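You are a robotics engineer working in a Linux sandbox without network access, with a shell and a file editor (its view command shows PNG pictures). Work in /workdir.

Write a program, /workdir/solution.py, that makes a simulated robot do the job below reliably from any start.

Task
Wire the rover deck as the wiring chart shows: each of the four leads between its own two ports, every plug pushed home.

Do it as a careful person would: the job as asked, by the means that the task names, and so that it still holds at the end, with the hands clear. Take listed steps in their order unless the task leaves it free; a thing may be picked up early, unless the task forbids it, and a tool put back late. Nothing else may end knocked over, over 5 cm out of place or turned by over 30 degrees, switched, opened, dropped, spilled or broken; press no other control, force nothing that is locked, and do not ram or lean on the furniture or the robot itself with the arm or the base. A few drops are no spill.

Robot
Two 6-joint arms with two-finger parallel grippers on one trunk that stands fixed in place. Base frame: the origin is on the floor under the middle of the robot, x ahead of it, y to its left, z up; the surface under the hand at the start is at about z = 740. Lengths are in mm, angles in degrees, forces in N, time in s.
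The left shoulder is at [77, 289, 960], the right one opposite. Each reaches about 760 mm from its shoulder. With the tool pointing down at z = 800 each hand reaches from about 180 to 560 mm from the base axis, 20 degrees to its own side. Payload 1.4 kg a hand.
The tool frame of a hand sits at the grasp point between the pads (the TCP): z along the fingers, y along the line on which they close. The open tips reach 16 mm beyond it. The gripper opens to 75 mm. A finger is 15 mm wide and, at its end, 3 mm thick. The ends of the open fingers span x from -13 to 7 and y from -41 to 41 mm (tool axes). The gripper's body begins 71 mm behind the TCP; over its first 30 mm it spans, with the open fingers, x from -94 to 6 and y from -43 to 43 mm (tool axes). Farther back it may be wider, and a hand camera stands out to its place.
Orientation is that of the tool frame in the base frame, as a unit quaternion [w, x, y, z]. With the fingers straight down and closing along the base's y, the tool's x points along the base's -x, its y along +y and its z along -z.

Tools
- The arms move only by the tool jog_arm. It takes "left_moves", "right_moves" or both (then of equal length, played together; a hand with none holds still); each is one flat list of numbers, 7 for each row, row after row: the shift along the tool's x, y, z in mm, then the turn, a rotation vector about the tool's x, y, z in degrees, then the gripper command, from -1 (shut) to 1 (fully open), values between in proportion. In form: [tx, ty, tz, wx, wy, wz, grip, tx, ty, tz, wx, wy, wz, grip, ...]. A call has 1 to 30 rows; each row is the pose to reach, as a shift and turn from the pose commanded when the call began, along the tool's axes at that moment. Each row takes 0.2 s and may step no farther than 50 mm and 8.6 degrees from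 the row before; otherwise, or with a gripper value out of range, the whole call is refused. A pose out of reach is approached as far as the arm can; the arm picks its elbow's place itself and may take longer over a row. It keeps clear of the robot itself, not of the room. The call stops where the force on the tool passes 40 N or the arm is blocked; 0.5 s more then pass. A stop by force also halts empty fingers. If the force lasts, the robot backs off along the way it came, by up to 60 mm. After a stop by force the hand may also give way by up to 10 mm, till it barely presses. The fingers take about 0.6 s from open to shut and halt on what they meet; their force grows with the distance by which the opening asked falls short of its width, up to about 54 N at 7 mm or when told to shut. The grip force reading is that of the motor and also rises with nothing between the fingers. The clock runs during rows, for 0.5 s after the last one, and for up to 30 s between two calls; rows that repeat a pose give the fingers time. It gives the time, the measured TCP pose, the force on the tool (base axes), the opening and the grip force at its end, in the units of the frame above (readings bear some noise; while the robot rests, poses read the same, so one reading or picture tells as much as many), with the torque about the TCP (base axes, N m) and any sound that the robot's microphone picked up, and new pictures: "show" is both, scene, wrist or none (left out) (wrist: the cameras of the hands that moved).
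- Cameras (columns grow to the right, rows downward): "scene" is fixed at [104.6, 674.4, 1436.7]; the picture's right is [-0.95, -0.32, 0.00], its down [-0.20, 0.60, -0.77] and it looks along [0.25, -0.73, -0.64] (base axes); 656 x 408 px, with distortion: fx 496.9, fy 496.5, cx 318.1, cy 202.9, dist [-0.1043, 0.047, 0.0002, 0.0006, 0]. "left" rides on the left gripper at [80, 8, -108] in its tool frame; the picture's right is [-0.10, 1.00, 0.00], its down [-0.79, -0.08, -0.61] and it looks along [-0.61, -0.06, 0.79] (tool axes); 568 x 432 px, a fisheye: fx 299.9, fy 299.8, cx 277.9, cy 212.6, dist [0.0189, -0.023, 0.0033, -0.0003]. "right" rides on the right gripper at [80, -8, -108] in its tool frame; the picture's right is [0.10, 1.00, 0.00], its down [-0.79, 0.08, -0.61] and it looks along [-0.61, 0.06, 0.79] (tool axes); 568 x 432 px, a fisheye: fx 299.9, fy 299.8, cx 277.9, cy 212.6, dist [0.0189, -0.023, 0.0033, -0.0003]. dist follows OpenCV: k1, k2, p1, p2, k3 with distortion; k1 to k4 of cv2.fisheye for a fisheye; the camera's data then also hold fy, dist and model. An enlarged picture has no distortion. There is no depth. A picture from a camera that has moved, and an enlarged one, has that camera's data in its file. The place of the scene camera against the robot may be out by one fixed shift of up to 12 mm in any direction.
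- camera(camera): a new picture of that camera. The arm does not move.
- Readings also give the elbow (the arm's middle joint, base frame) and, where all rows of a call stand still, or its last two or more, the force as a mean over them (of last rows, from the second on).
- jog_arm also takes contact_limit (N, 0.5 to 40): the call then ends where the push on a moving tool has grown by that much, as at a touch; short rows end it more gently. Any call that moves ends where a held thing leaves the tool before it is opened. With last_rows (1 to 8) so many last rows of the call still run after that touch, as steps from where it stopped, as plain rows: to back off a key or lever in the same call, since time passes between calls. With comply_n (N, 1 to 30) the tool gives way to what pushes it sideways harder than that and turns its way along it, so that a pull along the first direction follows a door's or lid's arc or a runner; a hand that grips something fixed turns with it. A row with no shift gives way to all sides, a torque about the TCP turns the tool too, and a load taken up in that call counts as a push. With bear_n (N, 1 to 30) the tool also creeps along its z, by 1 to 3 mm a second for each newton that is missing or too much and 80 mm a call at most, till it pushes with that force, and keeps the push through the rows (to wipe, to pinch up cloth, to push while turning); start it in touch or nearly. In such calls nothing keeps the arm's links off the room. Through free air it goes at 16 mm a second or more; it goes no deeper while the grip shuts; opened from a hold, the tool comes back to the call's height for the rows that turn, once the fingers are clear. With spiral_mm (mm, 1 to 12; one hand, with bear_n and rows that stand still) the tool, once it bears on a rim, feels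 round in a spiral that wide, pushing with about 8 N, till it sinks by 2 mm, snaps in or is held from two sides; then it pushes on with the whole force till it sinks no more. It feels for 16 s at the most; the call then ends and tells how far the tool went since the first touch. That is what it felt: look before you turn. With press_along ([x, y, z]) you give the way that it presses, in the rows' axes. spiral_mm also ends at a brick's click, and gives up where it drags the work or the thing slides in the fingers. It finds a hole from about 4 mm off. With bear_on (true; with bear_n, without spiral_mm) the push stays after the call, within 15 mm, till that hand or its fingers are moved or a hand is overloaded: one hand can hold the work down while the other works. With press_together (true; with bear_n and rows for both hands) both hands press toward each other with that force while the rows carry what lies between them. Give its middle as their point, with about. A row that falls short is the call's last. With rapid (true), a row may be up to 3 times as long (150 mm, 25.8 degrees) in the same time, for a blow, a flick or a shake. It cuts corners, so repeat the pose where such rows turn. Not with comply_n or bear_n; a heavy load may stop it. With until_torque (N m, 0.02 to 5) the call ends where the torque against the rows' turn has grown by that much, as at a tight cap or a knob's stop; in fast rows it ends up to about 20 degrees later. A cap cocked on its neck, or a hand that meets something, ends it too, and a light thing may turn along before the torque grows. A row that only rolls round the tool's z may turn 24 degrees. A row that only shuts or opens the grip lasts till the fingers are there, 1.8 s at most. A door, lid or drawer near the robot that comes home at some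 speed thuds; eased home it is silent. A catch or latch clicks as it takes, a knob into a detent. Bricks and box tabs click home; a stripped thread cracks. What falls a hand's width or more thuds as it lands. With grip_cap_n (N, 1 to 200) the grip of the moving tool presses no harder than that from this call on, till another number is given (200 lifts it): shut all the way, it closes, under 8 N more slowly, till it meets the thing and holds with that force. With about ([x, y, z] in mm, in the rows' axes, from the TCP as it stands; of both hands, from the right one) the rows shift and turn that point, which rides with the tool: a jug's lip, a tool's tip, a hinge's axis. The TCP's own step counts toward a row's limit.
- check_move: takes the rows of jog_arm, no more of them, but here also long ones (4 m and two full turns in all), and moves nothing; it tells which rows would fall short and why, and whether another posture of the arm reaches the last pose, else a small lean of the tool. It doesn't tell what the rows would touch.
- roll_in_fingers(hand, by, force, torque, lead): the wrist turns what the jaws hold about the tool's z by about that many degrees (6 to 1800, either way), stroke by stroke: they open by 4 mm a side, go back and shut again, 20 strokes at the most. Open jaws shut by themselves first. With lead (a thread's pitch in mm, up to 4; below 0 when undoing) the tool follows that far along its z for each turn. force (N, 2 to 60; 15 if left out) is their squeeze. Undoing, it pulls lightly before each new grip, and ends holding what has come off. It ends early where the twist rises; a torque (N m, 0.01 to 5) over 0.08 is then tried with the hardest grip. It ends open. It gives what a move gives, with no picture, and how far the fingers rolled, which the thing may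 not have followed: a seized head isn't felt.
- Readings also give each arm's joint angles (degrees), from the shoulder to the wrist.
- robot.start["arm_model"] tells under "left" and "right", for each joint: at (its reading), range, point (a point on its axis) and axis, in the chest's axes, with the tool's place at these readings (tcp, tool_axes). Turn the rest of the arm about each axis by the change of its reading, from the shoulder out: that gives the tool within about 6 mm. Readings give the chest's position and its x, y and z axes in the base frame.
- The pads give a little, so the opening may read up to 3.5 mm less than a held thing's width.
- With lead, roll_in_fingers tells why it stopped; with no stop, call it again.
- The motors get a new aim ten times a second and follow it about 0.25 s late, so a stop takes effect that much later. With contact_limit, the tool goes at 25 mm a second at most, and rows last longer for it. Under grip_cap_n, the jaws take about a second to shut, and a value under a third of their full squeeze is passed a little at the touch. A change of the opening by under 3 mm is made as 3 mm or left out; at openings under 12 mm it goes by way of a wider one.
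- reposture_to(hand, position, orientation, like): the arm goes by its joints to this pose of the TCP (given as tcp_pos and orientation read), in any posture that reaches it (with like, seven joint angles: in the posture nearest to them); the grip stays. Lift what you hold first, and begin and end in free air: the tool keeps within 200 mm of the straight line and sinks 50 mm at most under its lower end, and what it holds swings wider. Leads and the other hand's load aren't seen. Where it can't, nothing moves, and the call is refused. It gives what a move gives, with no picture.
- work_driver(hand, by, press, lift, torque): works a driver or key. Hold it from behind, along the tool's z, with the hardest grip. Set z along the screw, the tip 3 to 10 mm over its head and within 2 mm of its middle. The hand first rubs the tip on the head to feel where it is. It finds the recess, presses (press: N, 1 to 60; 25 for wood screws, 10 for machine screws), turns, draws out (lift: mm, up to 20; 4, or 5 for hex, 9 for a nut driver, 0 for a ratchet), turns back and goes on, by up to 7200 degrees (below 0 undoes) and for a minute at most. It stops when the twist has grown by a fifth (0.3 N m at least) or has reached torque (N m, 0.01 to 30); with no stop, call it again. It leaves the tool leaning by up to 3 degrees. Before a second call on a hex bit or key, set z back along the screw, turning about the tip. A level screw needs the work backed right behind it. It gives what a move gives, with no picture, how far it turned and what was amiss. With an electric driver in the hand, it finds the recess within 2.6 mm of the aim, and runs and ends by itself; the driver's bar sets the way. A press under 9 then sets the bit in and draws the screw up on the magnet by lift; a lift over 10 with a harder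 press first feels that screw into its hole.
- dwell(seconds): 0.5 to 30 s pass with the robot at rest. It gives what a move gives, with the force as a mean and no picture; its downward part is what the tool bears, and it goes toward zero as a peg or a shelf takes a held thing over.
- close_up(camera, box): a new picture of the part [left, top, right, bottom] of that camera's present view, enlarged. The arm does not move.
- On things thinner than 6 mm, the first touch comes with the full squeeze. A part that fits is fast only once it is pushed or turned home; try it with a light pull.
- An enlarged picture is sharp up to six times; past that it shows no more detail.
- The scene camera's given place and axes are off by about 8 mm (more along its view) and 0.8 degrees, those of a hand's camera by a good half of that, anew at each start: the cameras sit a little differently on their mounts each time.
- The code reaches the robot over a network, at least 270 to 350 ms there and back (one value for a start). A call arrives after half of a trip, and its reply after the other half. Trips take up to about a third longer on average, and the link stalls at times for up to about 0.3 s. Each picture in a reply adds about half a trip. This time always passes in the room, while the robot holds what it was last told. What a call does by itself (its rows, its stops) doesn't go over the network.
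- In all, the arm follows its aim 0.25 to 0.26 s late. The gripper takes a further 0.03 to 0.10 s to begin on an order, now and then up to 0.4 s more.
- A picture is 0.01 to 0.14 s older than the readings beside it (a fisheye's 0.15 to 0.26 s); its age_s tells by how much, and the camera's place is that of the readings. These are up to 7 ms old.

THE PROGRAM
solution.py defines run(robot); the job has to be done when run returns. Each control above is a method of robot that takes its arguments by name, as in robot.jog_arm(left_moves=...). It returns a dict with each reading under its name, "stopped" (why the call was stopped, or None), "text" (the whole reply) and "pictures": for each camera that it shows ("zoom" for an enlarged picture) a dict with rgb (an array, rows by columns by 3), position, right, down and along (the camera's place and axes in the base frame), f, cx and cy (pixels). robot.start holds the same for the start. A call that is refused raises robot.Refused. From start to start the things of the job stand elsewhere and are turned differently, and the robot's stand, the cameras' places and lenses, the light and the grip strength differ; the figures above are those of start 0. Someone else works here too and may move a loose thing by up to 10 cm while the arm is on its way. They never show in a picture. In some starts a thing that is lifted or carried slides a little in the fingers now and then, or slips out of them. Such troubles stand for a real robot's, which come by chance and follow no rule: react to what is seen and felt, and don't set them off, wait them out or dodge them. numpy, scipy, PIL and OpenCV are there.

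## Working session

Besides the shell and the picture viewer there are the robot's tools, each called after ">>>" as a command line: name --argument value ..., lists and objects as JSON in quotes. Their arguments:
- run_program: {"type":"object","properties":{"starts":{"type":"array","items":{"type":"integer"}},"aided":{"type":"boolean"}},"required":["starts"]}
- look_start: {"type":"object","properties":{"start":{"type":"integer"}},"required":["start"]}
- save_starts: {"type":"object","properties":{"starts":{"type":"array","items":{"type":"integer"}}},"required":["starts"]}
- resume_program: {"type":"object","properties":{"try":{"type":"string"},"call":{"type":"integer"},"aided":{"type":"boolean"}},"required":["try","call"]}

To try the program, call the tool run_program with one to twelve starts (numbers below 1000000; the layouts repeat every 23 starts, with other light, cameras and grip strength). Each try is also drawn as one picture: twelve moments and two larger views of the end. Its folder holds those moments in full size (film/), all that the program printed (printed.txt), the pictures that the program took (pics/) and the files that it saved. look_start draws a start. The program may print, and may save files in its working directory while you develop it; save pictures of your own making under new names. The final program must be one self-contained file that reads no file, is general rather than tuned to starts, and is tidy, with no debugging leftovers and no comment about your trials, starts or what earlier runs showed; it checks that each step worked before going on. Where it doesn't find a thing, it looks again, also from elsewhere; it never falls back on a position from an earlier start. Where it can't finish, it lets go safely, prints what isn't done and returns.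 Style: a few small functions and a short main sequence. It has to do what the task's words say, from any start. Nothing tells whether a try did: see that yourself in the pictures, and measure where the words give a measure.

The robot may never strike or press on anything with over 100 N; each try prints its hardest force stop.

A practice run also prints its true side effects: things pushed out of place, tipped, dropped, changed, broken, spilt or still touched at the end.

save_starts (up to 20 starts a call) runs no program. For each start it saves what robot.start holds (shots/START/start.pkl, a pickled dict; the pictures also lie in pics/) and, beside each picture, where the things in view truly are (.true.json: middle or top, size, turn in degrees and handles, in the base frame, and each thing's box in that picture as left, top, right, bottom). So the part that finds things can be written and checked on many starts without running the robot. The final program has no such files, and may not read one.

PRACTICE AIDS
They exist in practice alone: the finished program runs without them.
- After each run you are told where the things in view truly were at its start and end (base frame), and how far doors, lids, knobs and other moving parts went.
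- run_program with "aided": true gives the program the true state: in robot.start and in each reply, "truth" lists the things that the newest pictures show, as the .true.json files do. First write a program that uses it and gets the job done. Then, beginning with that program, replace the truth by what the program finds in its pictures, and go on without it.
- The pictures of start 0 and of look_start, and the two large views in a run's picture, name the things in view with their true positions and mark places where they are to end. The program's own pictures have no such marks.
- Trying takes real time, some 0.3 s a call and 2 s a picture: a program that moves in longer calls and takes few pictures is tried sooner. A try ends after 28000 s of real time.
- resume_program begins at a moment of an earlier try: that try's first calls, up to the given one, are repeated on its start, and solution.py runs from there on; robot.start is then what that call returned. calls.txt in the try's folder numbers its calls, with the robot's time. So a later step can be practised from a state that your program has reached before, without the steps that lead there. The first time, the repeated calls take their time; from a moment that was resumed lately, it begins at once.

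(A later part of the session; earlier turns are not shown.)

```bash
cd /workdir && cat src/c_arm.py src/d_setup.py
```

```text
# ---------------------------------------------------------------- the arms

JOINTS = [0, 1, 3, 4, 5, 6]
FINGERTIPS = pose((6, 0, 16))                             # the point between their rear corners, from the TCP
FINGER_SPAN = 77                                          # between the middles of the open tips
STIFFNESS = np.radians([80, 80, 80, 10, 10, 10])          # N m per degree that a joint trails its aim
FRICTION = np.array([0.25, 0.6, 0.5, 0.45, 0.35, 0.4])     # degrees that it trails when running free
RUN_UP = np.array([0.7, 0.6, 0.6, 0.9, 0.8, 0.8])
# How far the arm's errors may go: base shift, joint offsets, sag of three joints, hand shift and turn.
ERROR_SIZES = np.r_[60, 60, 10, 15, [2] * 5, [1] * 3, [1] * 3, [0.4] * 3]


class Arm:
    """One arm. Its poses are those of the fingertips, in the deck's frame."""

    stops = 0       # a stop of either arm makes the robot forget the commanded pose of both

    def __init__(self, robot, side):
        self.robot, self.side, self.outward = robot, side, 1 if side == "left" else -1
        model, chest = robot.start["arm_model"][side], np.array(robot.start["chest position"])
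        self.zero, self.limits = np.array(model["at"])[JOINTS], np.array(model["range"])[JOINTS].T
        self.pivots, self.axes = np.array(model["point"])[JOINTS] + chest, np.array(model["axis"])[JOINTS]
        self.home = frame(model["tcp"] + chest, model["tool_axes"])
        self.lens = View(robot.start["pictures"][side])
        self.mount = inv(self.home) @ self.lens.camera
        self.eye = inv(FINGERTIPS) @ self.mount
        self.base, self.errors, self.sightings = pose((0, 0, -TABLE)), np.zeros(len(ERROR_SIZES)), []
        self.q = self.aim = self.zero
        self.rest = self.angles(hand_pose((270, 340 * self.outward, 190), 0, 0))
        self.opening, self.anchored, self.snapped = 75, None, False
        self.read(robot.start)

    def chain(self, q):
        """The TCP in the robot's frame, and each joint's effect on it per degree."""
        T, pivots, axes = np.eye(4), [], []
        for pivot, axis, angle in zip(self.pivots, self.axes, q - self.zero):
            pivots.append(apply(T, pivot))
            axes.append(T[:3, :3] @ axis)
            turn = pose(turn=axis * angle)
            turn[:3, 3] = pivot - turn[:3, :3] @ pivot
            T = T @ turn
        T = T @ self.home
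        return T, np.hstack([np.radians(np.cross(axes, T[:3, 3] - pivots)), axes]).T

    def unchain(self, tcp, q):
        """The joint angles near q for a TCP, or None."""
        weight = np.array([1, 1, 1, 3, 3, 3])
        for _ in range(40):
            T, effect = self.chain(q)
            miss, effect = gap(T, tcp) * weight, effect * weight[:, None]
            if norm(miss) < 0.02:
                return q
            step = np.linalg.solve(effect.T @ effect + 0.02 * np.eye(6), effect.T @ miss)
            q = np.clip(q + step * min(1, 20 / np.abs(step).max()), *self.limits)
        return None

    def flaws(self, q, errors):
        """What the errors add before the joints, to them, and after them."""
        sag = np.r_[0, errors[9:12] * self.chain(q)[1][2, 1:4] / 5, 0, 0]
        return pose(errors[:3]) @ self.base, errors[3:9] + sag, FINGERTIPS @ pose(errors[12:15], errors[15:])

    def place(self, q, errors=None):
        before, offsets, after = self.flaws(q, self.errors if errors is None else errors)
        return before @ self.chain(q + offsets)[0] @ after

    def angles(self, T, near=None):
        """The joint readings at which the hand truly stands at T, or None."""
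        q = self.q if near is None else near
        for _ in range(2):
            before, offsets, after = self.flaws(q, self.errors)
            q = self.unchain(inv(before) @ T @ inv(after), q + offsets)
            if q is None:
                return None
            q = q - offsets
        return q

    @property
    def hand(self):
        return self.place(self.q)

    def learn(self, view):
        """Refits the arm's errors with one more registered view, which counts the most."""
        self.sightings.append((view.q, view.camera @ inv(self.eye)))

        def misses(errors):
            off = [gap(self.place(q, errors), seen) / [0.7, 1, 0.6, 0.15, 0.3, 0.2] for q, seen in self.sightings]
            return np.r_[np.ravel(off), 2 * off[-1], errors / ERROR_SIZES]

        self.errors = least_squares(misses, self.errors, x_scale=ERROR_SIZES, max_nfev=6).x

    def read(self, reply):
        tcp = pose(reply[self.side + "_tcp_pos"])
        tcp[:3, :3] = Rotation.from_quat(np.roll(reply[self.side + "_orientation"], -1)).as_matrix()
        rough = np.array(reply[self.side + "_joint angles"])[JOINTS]
        exact = self.unchain(tcp, rough)
        self.q = rough if exact is None else exact
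        self.width = reply[self.side + "_grip_width"]
        self.force = np.array(reply[self.side + "_contact_force"])

    def ask(self, control, **arguments):
        try:
            return getattr(self.robot, control)(**arguments)
        except self.robot.Refused as refusal:
            self.halt(refusal)

    def halt(self, reason):
        self.aim, Arm.stops = self.q, Arm.stops + 1
        raise Trouble(f"the {self.side} arm halted: {reason}")

    def play(self, goals, rapid=False):
        """Sends joint aims, one a row, or more rows where a step is too long for one."""
        aims = [self.aim]
        for goal in goals:
            step = gap(self.chain(aims[-1])[0], self.chain(goal)[0]) / (3 if rapid else 1)
            aims += list(np.linspace(aims[-1], goal, int(max(norm(step[:3]) / 46, norm(step[3:]) / 8.2)) + 2)[1:])
        for first in range(1, len(aims), 30):
            origin, rows = inv(self.chain(self.aim)[0]), []
            for self.aim in aims[first:first + 30]:
                rows += [*parts(origin @ self.chain(self.aim)[0]), self.opening / 37.5 - 1]
            reply = self.ask("jog_arm", **{self.side + "_moves": [float(x) for x in rows]}, rapid=rapid)
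            self.read(reply)
            for sound in re.findall("snap|pop", reply["text"].partition("heard:")[2].partition("\n")[0]):
                self.snapped = sound == "snap"
            if reply["stopped"]:
                self.halt(reply["stopped"])

    def anchor(self):
        """In free air: makes the robot's commanded pose the aim again, as rows count from it."""
        if self.anchored != Arm.stops:
            tcp = self.chain(self.aim)[0]
            turn = np.roll(Rotation.from_matrix(tcp[:3, :3]).as_quat(), 1)
            self.read(self.ask("reposture_to", hand=self.side, position=tcp[:3, 3].tolist(),
                               orientation=turn.tolist(), like=np.insert(self.aim, 2, 0).tolist()))
            self.anchored = Arm.stops

    def glide(self, goals, pace=35):
        """Runs the aim through joint angles, pace mm a row at most."""
        aims, last = [], self.aim
        for goal in goals:
            step = gap(self.chain(last)[0], self.chain(goal)[0])
            rows = int(max(norm(step[:3]) / pace, np.abs(goal - last).max() / 5, norm(step[3:]) / 7)) + 1
            aims += list(np.linspace(last, goal, rows + 1)[1:])
            last = goal
        self.play(aims)

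    def go(self, *goals, pace=35):
        """Moves the hand through poses, in straight lines where the joints allow."""
        path, T = [self.q], self.hand
        for goal in goals:
            end = self.reach(goal, path[-1])
            step = gap(T, goal)
            count = int(max(norm(step[:3]) / pace, np.abs(end - path[-1]).max() / 6)) + 1
            for share, q in zip(np.linspace(0, 1, count + 1)[1:], np.linspace(path[-1], end, count + 1)[1:]):
                between = self.place(q)
                between[:3, 3] = T[:3, 3] + share * step[:3]
                straight = self.angles(between, q)
                path.append(q if straight is None else straight)
            T = goal
        self.glide([q + FRICTION * np.clip((q - last) / 0.2, -1, 1) for last, q in zip(path, path[1:])], pace * 1.3)

    def approach(self, start, near, end, pace=8):
        """Moves through three close poses so that each joint ends on a known side of its friction."""
        start, near, end = (self.reach(T) for T in (start, near, end))
        way = np.where(end > start, 1, -1)
        start = near - way * np.maximum(way * (near - start), RUN_UP)
        self.glide([start - way * FRICTION, start - way * FRICTION, near + way * FRICTION, end + way * FRICTION], pace)

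    def pressing(self, point, force):
        """How far the aims must lie beyond the joints for a point of the hand to press with a force."""
        levers = [apply(self.place(self.q + step) - self.place(self.q - step), point) for step in np.eye(6) / 2]
        return np.degrees(np.dot(levers, force)) / 1000 / STIFFNESS

    def reach(self, T, near=None):
        for seed in (near, self.rest):
            q = self.angles(T, seed)
            if q is not None:
                return q
        raise Trouble(f"the {self.side} arm can't reach that far")

    def grip(self, opening):
        self.opening = opening
        self.play([self.aim] * 2)

    def seen(self, picture):
        view = View(picture)
        q = self.unchain(view.camera @ inv(self.mount), self.q)
        view.q = self.q if q is None else q
        view.camera = self.place(view.q) @ self.eye
        return view

    def look(self):
        return self.seen(self.ask("camera", camera=self.side)["pictures"][self.side])

    def zoom(self, point, half):
        """A close-up of half pixels to each side of a point."""
        size = np.array(self.lens.rgb.shape[1::-1])
        middle = np.clip(self.lens.project(point, self.hand @ self.eye), half, size - half)
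        box = [int(x) for x in (*(middle - half), *(middle + half))]
        return self.seen(self.ask("close_up", camera=self.side, box=box)["pictures"]["zoom"])


# ---------------------------------------------------------------- getting the bearings

HUES = {"red": 0, "yellow": 47, "green": 138, "blue": 220}
HUE_RANGES = {"red": 16, "yellow": 16, "green": 30, "blue": 20}


def coloured(rgb, colour, least=0.4, leeway=0):
    """Where a picture has a lead's colour, with at least that saturation."""
    hue, saturation, value = cv2.split(cv2.cvtColor(rgb, cv2.COLOR_RGB2HSV))
    near = np.abs((hue - HUES[colour] + 180) % 360 - 180) < HUE_RANGES[colour] + leeway
    return near & (saturation > (0.4 + 0.45 * least if colour == "yellow" else least)) & (saturation * value > 12)


def thick_blobs(mask, width):
    """Pixel lists (x, y) of the parts of a mask that are at least width pixels thick, largest first."""
    disc = cv2.getStructuringElement(cv2.MORPH_ELLIPSE, (width, width))
    count, labels = cv2.connectedComponents(cv2.morphologyEx(mask.astype(np.uint8), cv2.MORPH_OPEN, disc))
    return sorted((np.argwhere(labels == i)[:, ::-1] for i in range(1, count)), key=len, reverse=True)


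def rough_deck(view, robot_frame):
    """The deck's pose before the robot, from the battery, driver and scanner, or None."""
    points = grid((540, 0, 35), (0, -2, 0), (-2, 0, 0), 500, 130)
    rgb, seen, known = view.colours(apply(robot_frame, points)), [], []
    for colour, y in (("yellow", 262), ("red", -172), ("blue", -259)):
        for blob in thick_blobs(coloured(rgb, colour), 15)[:1]:
            spots = points[blob[:, 1], blob[:, 0]]
            front = spots[spots[:, 0] < spots[:, 0].min() + 50]
            seen.append(complex(front[:, 0].min() + 20, front[:, 1].mean()))
            known.append(complex(0, y))
    if len(seen) < 2:
        return None
    seen, known = np.array(seen), np.array(known)
    turn = np.angle(np.vdot(known - known.mean(), seen - seen.mean())) if np.ptp(known.imag) > 200 else 0
    origin = seen.mean() - known.mean() * np.exp(1j * turn)
    return pose((origin.real, origin.imag, 0), (0, 0, np.degrees(turn)))


def first_fix(view):
    """Registers a view whose distance from the deck is little known."""
    guess, tried = view.camera, []
    for scale in (1, 0.94, 1.06, 0.88, 1.13, 0.82, 1.2):
        view.camera = nudged(guess, np.r_[(scale - 1) * (guess[:3, 3] - [0, 0, LABEL_HEIGHT]), 0, 0, 0])
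        tried.append((len(match_marks(view, False, 45)[0]), view.camera))
    for _, view.camera in sorted(tried, key=lambda t: -t[0])[:3]:
        if register(view, 42, 14):
            return True
    return False


def fingertips(view, eye):
    """The point between the open fingertips in the camera's axes, or None."""
    tips = inv(eye)
    across = tips[:3, 1]
    down = np.cross(across, tips[:3, 3])
    down *= np.sign(down @ tips[:3, 2]) / norm(down)
    view.camera, rays = np.eye(4), []
    for side in (1, -1):
        points = grid(tips[:3, 3] + side * FINGER_SPAN / 2 * across, across / 10, down / 10, 300, 440)
        rgb = cv2.GaussianBlur(view.colours(points), (0, 0), 1.2)
        value = rgb.max(2)
        dark = (value < np.percentile(value, [0.5, 70]).mean()) & (np.ptp(rgb, axis=2) < 30)
        blobs = [blob for blob in thick_blobs(dark, 9) if blob[:, 1].min() == 0]
        if not blobs:
            return None
        end = blobs[0][blobs[0][:, 1] > blobs[0][:, 1].max() - 8]
        if end[:, 1].max() > 430 or np.ptp(end[:, 0]) > 45:
            return None
        rays.append(points[end[:, 1].max(), round(end[:, 0].mean())])
    ranges, miss = np.linalg.lstsq(np.transpose([rays[0], -rays[1]]), across * FINGER_SPAN, rcond=None)[:2]
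    return ranges @ rays / 2 if miss[0] < 4 else None


def raised(T, height):
    return pose((0, 0, height)) @ T


def travel(arm, goal, height):
    """Goes to the goal with the fingertips that high on the way, or as high as the arm gets them."""
    arm.anchor()
    way = []
    for end in (arm.hand, goal):
        above = (raised(end, up) for up in np.arange(height - end[2, 3], 5, -10))
        way += islice((T for T in above if arm.angles(T) is not None), 1)
    arm.go(*way, goal)


def park(arm):
    """Lifts the hand and takes it out to its own side."""
    if np.abs(arm.q - arm.rest).max() > 3:
        travel(arm, arm.place(arm.rest), 110)


def find_fingers(arm):
    """Measures where the camera sits against the fingertips, with the bare table behind them."""
    brightest, last = 0, None
    arm.anchor()
    for x, y in ((280, 150), (300, 110), (270, 70), (290, 190), (310, 50), (260, 120)):
        arm.go(hand_pose((x, y * arm.outward, 130), 0, 0))
        view = arm.zoom(arm.hand[:3, 3], 112)
        view.rgb = brightest = np.maximum(view.rgb, brightest)
        tips = fingertips(view, arm.eye)
        if tips is not None and last is not None and norm(tips - last) < 0.7:
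            arm.eye = pose(-apply(arm.eye, tips)) @ arm.eye
            return
        last = tips
    raise Trouble(f"the {arm.side} camera doesn't show the fingertips")


def find_deck(arm):
    """Finds the deck and from then on takes its frame as the arm's."""
    robot_frame = arm.base
    for x, y, z in ((330, 60, 170), (300, 0, 150), (350, 130, 190), (280, 80, 210)):
        arm.go(arm.base @ inv(robot_frame) @ hand_pose((x, y * arm.outward, z), 0, 22))
        deck = rough_deck(arm.look(), arm.base @ inv(robot_frame))
        if deck is None:
            continue
        arm.base = inv(deck) @ robot_frame
        arm.go(hand_pose((-140, 20 * arm.outward, 125), 0, 28))
        view = arm.zoom((0, 0, LABEL_HEIGHT), 100)
        if first_fix(view):
            arm.learn(view)
            return
    raise Trouble(f"the {arm.side} camera doesn't show the deck")


def get_bearings(arm):
    """Learns the arm's errors from views of the labels in several postures."""
    find_fingers(arm)
    find_deck(arm)
    for x, y, z, heading, tilt in ((-70, 20, 90, 0, 35), (-80, 70, 85, -45, 25), (-110, 110, 110, 35, 20),
                                   (-60, 210, 80, 0, 35)):
        goal = hand_pose((x, y * arm.outward, z), heading * arm.outward, tilt)
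        if arm.angles(goal) is not None:
            arm.go(goal)
            view = arm.zoom((0, goal[1, 3] - x * np.tan(np.radians(heading * arm.outward)) / 2, LABEL_HEIGHT), 120)
            if register(view, 14, 14):
                arm.learn(view)
    park(arm)
```

```bash
cd /workdir && cat src/e_plug.py
```

```text
# ---------------------------------------------------------------- seeing the plugs

# colour: (width and height of the body, length of the nose)
PLUGS = {"red": (13, 13, 9), "blue": (17, 12, 9), "green": (12, 12, 14), "yellow": (16, 14, 13)}
FLAT_NOSED = ("blue", "yellow")
BODY, CORD = 28, 5      # length of the body, thickness of the cord
MIDDLE = np.array([-BODY / 2, 0, 0])


@lru_cache(None)
def plug_shape(colour):
    """Corners of a plug's body and of its strain relief."""
    core = np.array(PLUGS[colour][:2]) / 2 - 2.8
    turns = np.radians([quarter + step for quarter in range(0, 360, 90) for step in (0.01, 30, 60, 89.99)])
    ring = np.c_[np.cos(turns), np.sin(turns)]

    def section(x, radius, core=0):
        return np.c_[np.full(len(ring), x), np.sign(ring) * core + ring * radius]

    body = [section(x, radius, core) for x, radius in ((0, 1.25), (-1.5, 2.75), (1.5 - BODY, 2.75), (-BODY, 1.25))]
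    return np.vstack(body), np.vstack([section(-BODY, 4.2), section(-BODY - 9, 3)])


def outline(view, plug, shape):
    """Points of a plug, in its frame, that make its outline in a view, with their outward normals."""
    pixels = [view.project(apply(plug, part)).astype(np.float32) for part in shape]
    hulls = [cv2.convexHull(part, returnPoints=False).ravel() for part in pixels]
    points, normals = [], []
    for part, flat, hull, other in zip(shape, pixels, hulls, (pixels[1][hulls[1]], pixels[0][hulls[0]])):
        spacing = cv2.arcLength(pixels[0][hulls[0]], True) / 130
        for a, b in zip(hull, np.roll(hull, -1)):
            edge = flat[b] - flat[a]
            count = int(norm(edge) / spacing + 0.5)
            for share in (np.arange(count) + 0.5) / max(count, 1):
                point = part[a] + share * (part[b] - part[a])
                free = cv2.pointPolygonTest(other, tuple(map(float, flat[a] + share * edge)), True) < -spacing / 2
                if free and (point[0] > part[-1, 0] or part is shape[0] or abs(point[1]) > 2.7):
                    points.append(point)
                    normals.append(np.array([edge[1], -edge[0]]) / norm(edge))
    return np.array(points), np.array(normals)


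def colour_edges(view, colour, pixels, normals, reach):
    """How far along each normal the colour ends, or nan."""
    steps = np.arange(-reach - 5, reach + 5.1, 0.5)
    along = normals[:, ::-1] * [1, -1]
    lines = pixels[:, None] + steps[:, None] * normals[:, None]
    rgb = np.mean([view.sample(lines + side * along[:, None]) for side in (-1.5, -0.5, 0.5, 1.5)], axis=0)
    inside = cv2.blur(coloured(rgb, colour, 0.25, leeway=7).astype(np.float32), (6, 1))
    ends = np.pad(inside[:, :-6] - inside[:, 6:], ((0, 0), (3, 3)))
    tint = cv2.cvtColor(np.float32([[[HUES[colour], 1, 1]]]), cv2.COLOR_HSV2RGB).ravel()
    fall = -np.gradient(cv2.GaussianBlur(rgb @ (tint - tint.mean()), (9, 1), 1.6), axis=1)
    offsets = np.full(len(pixels), np.nan)
    for i, end in enumerate((ends - 0.2 * np.abs(steps) / reach).argmax(1)):
        if ends[i, end] > 0.7 and 6 < end < len(steps) - 7:
            weights = np.maximum(fall[i, end - 6:end + 7] - 0.4 * fall[i, end - 6:end + 7].max(), 1e-9)
            offsets[i] = weights @ steps[end - 6:end + 7] / weights.sum()
    return offsets


def fit_plug(view, colour, guess, slack, reaches=(3, 2, 1.2, 0.8, 0.5, 0.4), pivot=MIDDLE):
    """A plug's pose by its outline, within about slack of the guess, and the share of the outline that fits."""
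    per_mm = view.f[0] / norm(apply(guess, MIDDLE) - view.camera[:3, 3])

    def moved(x):
        return guess @ pose(pivot) @ pose(x[:3], x[3:]) @ inv(pose(pivot))

    def misses(x):
        return ((view.project(apply(moved(x), points)) - edges) * normals).sum(1) / per_mm

    x = np.zeros(6)
    for reach in reaches:
        points, normals = outline(view, moved(x), plug_shape(colour))
        pixels = view.project(apply(moved(x), points))
        edges = pixels + colour_edges(view, colour, pixels, normals, round(reach * per_mm) + 1)[:, None] * normals
        effect = np.nan_to_num([misses(x + step) - misses(x) for step in np.eye(6) / 20]) * 20
        for _ in range(4):
            off = np.nan_to_num(misses(x))
            weighted = effect / ((0.3 * reach) ** 2 + off ** 2) / 4
            x -= np.linalg.solve(weighted @ effect.T + np.diag(slack ** -2.0), weighted @ off + x / slack ** 2)
    return moved(x), np.mean(np.abs(misses(x)) < 0.25)


def match_plug(view, colour, guesses, reach):
    """(score, pose) of the guesses, each shifted across the line of sight to where the colour fits it best."""
    middle = apply(guesses[0], MIDDLE)
    eye = view.camera[:3, 3]
    along = (middle - eye) / norm(middle - eye)
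    across = np.cross(view.camera[:3, 1], along)
    axes = np.array([across, np.cross(along, across)]) / norm(across)
    size = 2 * (int(reach) + 30) + 1
    mask = coloured(view.colours(grid(middle, *(axes / 2), 2 * size, 2 * size)), colour, 0.3).astype(np.float32)
    found = []
    for guess in guesses:
        shadow = np.zeros((122, 122), np.uint8)
        for part in plug_shape(colour):
            rays = apply(guess, part) - eye
            flat = (rays * norm(middle - eye) / (rays @ along)[:, None]) @ axes.T
            cv2.fillConvexPoly(shadow, cv2.convexHull(np.int32(flat * 2 + 61)), 1)
        border = cv2.dilate(shadow, np.ones((13, 13))) - shadow
        template = np.float32(shadow / shadow.sum() - border / border.sum())
        _, score, _, spot = cv2.minMaxLoc(cv2.matchTemplate(mask, template, cv2.TM_CCORR))
        found.append((score, nudged(guess, np.r_[(np.array(spot) / 2 - int(reach)) @ axes, 0, 0, 0])))
    return sorted(found, key=lambda f: -f[0])


def heading_of(T):
    return np.degrees(np.arctan2(T[1, 0], T[0, 0]))


def lying(colour, middle, heading, roll=0):
    """The pose of a plug that lies on the table."""
    return pose((*middle[:2], PLUGS[colour][1] / 2), (0, 0, heading)) @ pose(-MIDDLE, (roll, 0, 0))


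def sight_plug(view, colour, guesses, reach):
    """The pose of a loose plug within reach of the guesses, or None."""
    fits = []
    for _, guess in match_plug(view, colour, guesses, reach)[:3]:
        fits.append(fit_plug(view, colour, guess, np.array([4, 4, 3, 2, 2, 10])))
        if fits[-1][1] > 0.85:
            break
    if max(share for _, share in fits) < 0.85:
        start = max(fits, key=lambda fit: fit[1])[0]
        for roll in (0, 30, -30, 90) if colour in FLAT_NOSED else (0, 30, -30):
            plug, share = fit_plug(view, colour, start @ pose(turn=(roll, 0, 0)), np.array([4, 4, 6, 15, 10, 10]))
            fits.append((plug, share - 0.08))
    plug, share = max(fits, key=lambda fit: fit[1])
    return plug if share > 0.5 else None


def sight_again(view, colour, plug, reach, turns=(0, -15, 15)):
    plug = sight_plug(view, colour, [plug @ pose(MIDDLE, (0, 0, turn)) @ pose(-MIDDLE) for turn in turns], reach)
    if plug is None:
        raise Trouble(f"the {colour} plug is not where it was")
    return plug


def level(plug):
    """The plug's pose without its roll."""
    pitch = -np.degrees(np.arcsin(plug[2, 0]))
    return pose(plug[:3, 3], (0, 0, heading_of(plug))) @ pose(turn=(0, pitch if abs(pitch) > 4 else 0, 0))


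def roll_of(plug):
    """By how much a plug stands on an edge."""
    roll = (np.degrees(np.arctan2(plug[2, 1], plug[2, 2])) + 45) % 90 - 45
    return roll if abs(roll) > 12 else 0


def on_its_side(colour, plug):
    return colour in FLAT_NOSED and abs(float(plug[2, 1])) > 0.7
```

```bash
cd /workdir && cat src/f_plan.py src/f_tug.py
```

```text
# ---------------------------------------------------------------- finding plugs and choosing a grip

# The wiring chart. colour: (left port, right port)
LEADS = {
    "red": ("BATTERY: 12 V OUT", "COMPUTER: 12 V IN"),
    "blue": ("CAMERA: DATA", "COMPUTER: USB B"),
    "green": ("COMPUTER: SERIAL", "DRIVER: SERIAL"),
    "yellow": ("COMPUTER: NET A", "SCANNER: NET"),
}
COLOURS = {port: colour for colour, ports in LEADS.items() for port in ports}
EDGE = -250         # of the table, toward the robot
TABLETOP = grid((-175, 0, 6), (0, -1, 0), (-1, 0, 0), 860, 370)
# Where a hand looks at the table from: (x, outward y, outward heading)
LOOKOUTS = ((-150, 230, 0), (-150, 20, -50), (-200, 320, -40), (-110, 120, 30), (-220, 60, 0))
# How a hand looks down on a plug: (its tilt, how far its camera stays behind the plug)
OVERHEAD = ((-15, 0), (-5, 25), (5, 50), (15, 75), (25, 110), (33, 140), (40, 180))
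# What stands on the deck: (front, middle y, half width, top)
BLOCKS = [(-6, 0, 320, 14), (0, 0, 305, 62), (0, 175, 42, 83), (6, -259, 45, 82), (30, 0, 120, 75)]


def take_turn(arms, arm):
    """Gets the other arm out of this one's way."""
    park(arms[arm is arms[0]])
    return arm


def nearest_first(arms, y):
    return sorted(arms, key=lambda arm: -arm.outward * (y - arm.base[1, 3]))


def in_reach(arm, hand, above=60):
    """Whether the arm reaches a pose, and the way to it from above, with room to spare in its joints."""
    q = arm.angles(hand, arm.rest)
    if q is None or np.any((q < arm.limits[0] + 4) | (q > arm.limits[1] - 4)) or q[2] > 158:
        return False
    return arm.angles(raised(hand, above), q) is not None


def seen_on(view, colour, port, point):
    """Whether a point is seen in line with the plug in a port."""
    corners = np.vstack(plug_shape(colour)) * [1.1, 1.3, 1.3]
    hull = cv2.convexHull(view.project(apply(port_pose(port), corners)).astype(np.float32))
    return cv2.pointPolygonTest(hull, tuple(map(float, view.project(point))), False) >= 0


def add_plugs(arm, view, colour, plugs, wired):
    """Adds the loose plugs of a colour that a view shows."""
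    for blob in thick_blobs(coloured(view.colours(TABLETOP), colour), 9)[:6]:
        spot, known = TABLETOP[blob[:, 1], blob[:, 0]].mean(0), [apply(plug, MIDDLE) for plug in plugs]
        if (len(plugs) == len(free_ports(colour, wired)) or not 60 < len(blob) < 2500 or spot[0] > -3
                or any(norm(spot - other) < 16 for other in known)
                or any(seen_on(view, colour, port, spot) for port in LEADS[colour] if port in wired)):
            continue
        close = arm.zoom(spot, 30)
        plug = sight_plug(close, colour, [lying(colour, spot, heading) for heading in range(0, 360, 15)], 12)
        if plug is None: log('candidate', colour, spot, len(blob))  # DEV
        if plug is not None:
            sight = apply(plug, MIDDLE) - close.camera[:3, 3]
            plug[:3, 3] += sight * (PLUGS[colour][1] / 2 - apply(plug, MIDDLE)[2]) / sight[2]
            if all(norm(apply(plug, MIDDLE) - other) > 11 for other in known):
                plugs.append(plug)


def free_ports(colour, wired):
    return [port for port in LEADS[colour] if port not in wired]


def find_plugs(arms, colours, wired):
    """The loose plugs of these colours, and the points of the table that leads cover."""
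    plugs, clutter = {colour: [] for colour in colours}, []
    order = nearest_first(arms, np.mean([PORTS[port][0] for colour in colours for port in LEADS[colour]]))
    for lookouts, arm in product((LOOKOUTS[:2], LOOKOUTS[2:]), order):
        for x, y, heading in lookouts:
            hand = hand_pose((x, y * arm.outward, 170), heading * arm.outward, 0)
            if not in_reach(arm, hand, 0):
                continue
            travel(take_turn(arms, arm), hand, 110)
            view = arm.look()
            clutter += [TABLETOP[coloured(view.colours(TABLETOP), colour)][::5] for colour in PLUGS]
            for colour in colours:
                add_plugs(arm, view, colour, plugs[colour], wired)
            if all(len(plugs[colour]) == len(free_ports(colour, wired)) for colour in colours):
                return plugs, np.vstack(clutter)
    return plugs, np.vstack(clutter)


def tried_on(plug, tried):
    """The grips that were tried on a plug where it still lies."""
    return [grip for place, grip in tried if norm(gap(place, plug)[:3]) < 12]


def jobs(plugs, wired, tried):
    """(colour, plug, port), from the deck outward, with the port that keeps each lead uncrossed."""
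    loose = [(colour, plug) for colour in plugs for plug in plugs[colour]]
    for colour, plug in sorted(loose, key=lambda job: (len(tried_on(job[1], tried)) // 2, -job[1][0, 3])):
        on_right = any(apply(inv(plug), apply(other, MIDDLE))[1] > 1 for other in plugs[colour])
        yield colour, plug, free_ports(colour, wired)[-1 if on_right else 0]


def go_over(arms, point, height):
    """Brings a camera straight above a point, or as near to that as it gets. Gives its arm."""
    for (tilt, behind), arm, heading in product(OVERHEAD, nearest_first(arms, point[1]), (0, -45, -90, 45)):
        hand = hand_pose((0, 0, height), heading * arm.outward, tilt)
        hand[:2, 3] = point[:2] - (hand @ arm.eye)[:2, 3] + hand[:2, 0] * behind
        if in_reach(arm, hand, 0):
            arm.opening = 75
            travel(take_turn(arms, arm), hand, 100)
            return arm
    raise Trouble("no camera gets over the lead")


def other_leads(view, colour, points, own):
    """The points at which a lead is seen, but for this colour where it is expected."""
    rgb = view.colours(points)
    return points[np.any([coloured(rgb, other) & (~own | (other != colour)) for other in PLUGS], axis=0)]


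def look_down(arms, colour, plug):
    """Looks at a plug from above. Gives its pose, and the points round it that other leads cover."""
    view = go_over(arms, apply(plug, MIDDLE), 95).zoom(apply(plug, MIDDLE), 75)
    plug = sight_again(view, colour, plug, 20, (0, -15, 15, 180, 165, 195))
    around = grid((-20, 0, 0), (1, 0, 0), (0, 1, 0), 80, 50)
    own = np.abs(around[..., 1]) <= 2.5 + np.where(around[..., 0] > -BODY - 3, PLUGS[colour][0] / 2, 4)
    return plug, other_leads(view, colour, apply(level(plug), around), own)


def is_clear(hand, opening, wired, margin):
    """Whether the fingers and the camera keep off the deck and off the plugs in it."""
    fingers = [(-front * (10 + 1.07 * up), side * (opening / 2 + thick * (3 + 0.3 * up)), -up)
               for up in range(0, 88, 2) for front in (0, 0.5, 1) for side in (1, -1) for thick in (0, 1)]
    box = np.array(list(product((-1, -0.5, 0, 0.5, 1), repeat=3)))
    body, camera = box * [50, 43, 15] + [-50, 0, -102], box * [24, 31, 24] + [74, 0, -124]
    x, y, z = apply(hand, np.vstack([fingers, body, camera])).T
    hits = [(x > front - margin) & (np.abs(y - middle) < half + margin) & (z < top + margin) for front, middle, half, top in BLOCKS]
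    hits += [(x > -45 - margin) & (np.abs(y - PORTS[port][0]) < 9 + margin) & (np.abs(z - PORT_HEIGHT) < 7 + margin)
             for port in wired]
    return not np.any(hits)


def can_push(grip, port, wired, margin):
    hand = port_pose(port) @ inv(grip.held)
    return is_clear(hand, PLUGS[grip.colour][0], set(wired) - {port}, margin) and in_reach(grip.arm, hand)


class Grip:
    """A way to take a plug, with the fingertips back mm behind its front. hand is in the plug's frame.

    The hand may lean and stand askew to keep off the deck: the plug comes straight as the fingers close.
    """

    def __init__(self, arm, colour, tilt, back=21, spare=18, lean=0, skew=0, backward=False):
        width, height, _ = PLUGS[colour]
        self.arm, self.colour, self.back, self.best_fit = arm, colour, back, 0.5
        self.opening = width + max(spare, 8 + 0.42 * abs(skew))
        pads = pose((7 - back, 0, 1 - height / 2 + width * abs(lean) / 115))
        straight = hand_pose((7 if backward else -7, 0, 0), 180 * backward, tilt)
        self.hand = pads @ pose(turn=(0, 0, skew)) @ pose(turn=(lean, 0, 0)) @ straight
        self.held = inv(pads @ straight)

    def is_free(self, hand, wired):
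        return all(is_clear(raised(hand, z), self.opening, wired, 3) for z in (0, 15, 30)) and in_reach(self.arm, hand)

    def covers(self, plug, points):
        """How many of the points lie between the open fingers."""
        x, y, _ = apply(inv(plug), points).T
        return np.sum((np.abs(x + self.back - 6) < 9) & (np.abs(y) < self.opening / 2 + 2))


def ways_in(arms, colour, port, wired, roll=0):
    """(cost, grip) of the grips that can push a plug into this port, the best first."""
    ways = []
    for tilt, back, (far, arm) in product((33, 38, 29, 24), (21, 25), enumerate(nearest_first(arms, PORTS[port][0]))):
        if can_push(Grip(arm, colour, tilt, back), port, wired, 2.5):
            ways += [(abs(tilt - 33) / 2 + far + back - 21 + (18 - spare) / 4 + abs(lean) / 3 + abs(skew) / 4,
                      Grip(arm, colour, tilt, back, spare, roll + lean, skew))
                     for spare, lean, skew in product((18, 10), (0, -10, 10), range(-24, 25, 12))]
    return sorted(ways, key=lambda way: way[0])


def ways_over(arms, colour, roll):
    """(cost, grip) of the grips that only move a plug."""
    return [(25 + abs(tilt - 20) / 10 + abs(back - 19) / 3 + abs(lean - roll) / 2 + 8 * backward,
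             Grip(arm, colour, tilt, back, 11, lean, 0, backward))
            for arm, tilt, back, backward, lean in product(arms, (20, 33, 0), (19, 9, 30), (False, True), range(-30, 31, 10))]


def free_spots(colour, plug, others, wired, clutter):
    """Poses for a plug on the table, the best first: near, clear of leads, and of its other end as that is dragged."""
    here, spots = apply(plug, MIDDLE), []
    anchors = [apply(port_pose(port), (-37, 0, 0)) for port in LEADS[colour] if port in wired]
    clutter = clutter[norm(clutter - here, axis=1) > 20]
    for x, y, heading in product(range(-190, -70, 20), range(-250, 251, 25), range(-75, 76, 25)):
        shift = np.array([x, y, here[2]]) - here
        if 40 < norm(shift) < 260:
            spot, ahead = lying(colour, (x, y), heading), plug[:3, 0] * (plug[:3, 0] @ shift)
            dragged = [apply(other, MIDDLE) + move for other in others for move in (shift, shift / 2, ahead, ahead / 2)]
            things = np.vstack([clutter, *dragged])
            room = min(norm(things - apply(spot, (along, 0, 0)), axis=1).min(initial=99) for along in (5, -18))
            taut = max([norm(apply(spot, (-37, 0, 0)) - anchor) - 230 for anchor in anchors] + [0])
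            over_edge = max([EDGE + 25 - point[0] for point in dragged] + [0])
            turn = norm(gap(level(plug), spot)[3:])
            spots.append((norm(shift) + 15 * max(0, 25 - room) + 5 * (taut + over_edge) + turn, spot))
    return [spot for _, spot in sorted(spots, key=lambda s: s[0])]


def choose_grip(arms, colour, plug, port, wired, cover, spots, failed):
    """(cost, grip, port, spot). No port if the grip only gets the plug to the spot, a better place to take it from."""
    def cost(price, grip, goal):
        repeats = sum((other.arm, other.back) == (grip.arm, grip.back) for other in failed if other)
        covered = grip.covers(level(plug), cover)
        return price + 1.5 * covered + 200 * bool(goal and covered > 30) + 3 * repeats ** 3, grip, goal

    sideways = on_its_side(colour, plug)
    options = [cost(*way, port) for way in ways_in(arms, colour, port, wired, roll_of(plug)) if not sideways]
    options += [cost(*way, None) for way in ways_over(arms, colour, roll_of(plug))]
    best = [grip for _, grip in ways_in(arms, colour, port, wired)[:4]]
    spots = list(islice((spot for spot in spots if any(grip.is_free(spot @ grip.hand, wired) for grip in best)), 40))
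    for price, grip, goal in sorted(options, key=lambda option: option[0]):
        if price < 80 and grip.is_free(level(plug) @ grip.hand, wired):
            for spot, roll in product(spots + [level(plug)] * bool(goal), (52, -52) if sideways else (0,)):
                spot = raised(spot, 5 * sideways) @ pose(turn=(roll, 0, 0))
                if grip.is_free(spot @ inv(grip.held), wired):
                    return price, grip, goal, spot
    raise Trouble(f"no hand gets at the {colour} plug")


# ---------------------------------------------------------------- fetching a plug by its cord

def follow(view, colour, plug):
    """Poses along a plug's cord, 5 mm apart and facing the plug, as if all of it lay on the table."""
    eye, tail = view.camera[:3, 3], apply(plug, (-BODY - 9, 0, 0))
    path = [pose(tail + (tail - eye) * (tail[2] - CORD / 2) / (eye - tail)[2], (0, 0, heading_of(plug)))]
    strip, lost = grid((-8, 0, 0), (1, 0, 0), (0, 1, 0), 14, 5).reshape(-1, 3), 0
    while lost < 6 and len(path) < 100 and path[-1][0, 3] > EDGE + 5:
        steps = np.array(list(product((-1.5, 0, 1.5) if len(path) > 1 else range(-8, 9, 2), range(-40, 41, 5))))
        ways = [path[-1] @ pose((0, side, 0), (0, 0, turn)) for side, turn in steps]
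        shares = coloured(view.colours(np.array([apply(way, strip) for way in ways])), colour, 0.28).mean(1)
        best = np.argmax(shares - np.abs(steps) @ [0.03, 0.005])
        path.append(ways[best] @ pose((-5, 0, 0)))
        lost = 0 if shares[best] > 0.3 else lost + 1
    return path[:len(path) - lost]


def pulls(view, colour, plug, tried):
    """(cost, poses) of the ways to pull a point of the cord so that the loose plug comes into the open.

    plug is that one or, where it isn't seen, the lead's wired one. What hangs over the edge is hoisted.
    """
    path, unseen = follow(view, colour, plug), plug[2, 3] > PORT_HEIGHT - 5
    hanging = unseen and path[-1][0, 3] < EDGE + 40
    if unseen:
        path = [T @ pose(turn=(0, 0, 180)) for T in path[::-1]][0 if hanging else 7:]
    around, side = grid((0, 0, 0), (1, 0, 0), (0, 1, 0), 36, 34), np.sign(plug[1, 3])
    for i, hold in enumerate(path[3:26]):
        if EDGE + 18 < hold[0, 3] < -85:
            crowd = len(other_leads(view, colour, apply(hold, around), np.abs(around[..., 1]) < 6))
            if hanging:
                way = [pose((-80, (hold[1, 3] + plug[1, 3]) / 2, 170), (0, 0, 180)),
                       pose((-110, plug[1, 3] + 110 * side, 8), (0, 0, 180 + 30 * side))]
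            else:
                way = [pose(hold[:3, 3] - apply(path[0], (16, 0, -5))) @ hold]
                way[0][0, 3] = np.clip(way[0][0, 3], EDGE + 25, -70)
            yield 5 * i + crowd + 50 * len(tried_on(hold, tried)), [hold, *way]


def tug(arms, colour, plug, wired, tried):
    """Draws a plug that no hand gets at into the open, by a free stretch of its cord."""
    view = go_over(arms, apply(plug, (-200 if plug[2, 3] > PORT_HEIGHT - 5 else -100, 0, 0)), 130).look()
    ways = [way for _, way in sorted(pulls(view, colour, plug, tried), key=lambda pull: pull[0])]
    log('TUG', colour, parts(plug), len(ways))  # DEV
    for way, tilt, arm, turn in product(ways, (0, 15), nearest_first(arms, plug[1, 3]), (0, 180)):
        hands = [T @ hand_pose((0, 0, -CORD / 2), turn, tilt) for T in way]
        if all(is_clear(hand, 24, wired, 3) and in_reach(arm, hand, 30) for hand in hands):
            break
    else:
        raise Trouble(f"no hand gets at the {colour} lead")
    log('PULL', arm.side, tilt, turn, [parts(T)[[0, 1, 2, 5]] for T in way])  # DEV
    tried.append((way[0], None))
    arm.opening = 24
    travel(take_turn(arms, arm), raised(hands[0], 40), 90)
    try:
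        arm.approach(*[raised(hands[0], height) for height in (30, 10, -6)])
        log('down', gap(hands[0], arm.hand)[:3], arm.force)  # DEV
        arm.zoom(arm.hand[:3, 3], 100)  # DEV
        arm.grip(0)
        log('width', arm.width)  # DEV
        if not 0.5 < arm.width < 12:
            raise Trouble(f"the fingers missed the {colour} cord")
        arm.go(*hands[1:], pace=15)
        arm.look()  # DEV
    finally:
        arm.grip(24)
        arm.go(raised(arm.hand, 50))
```

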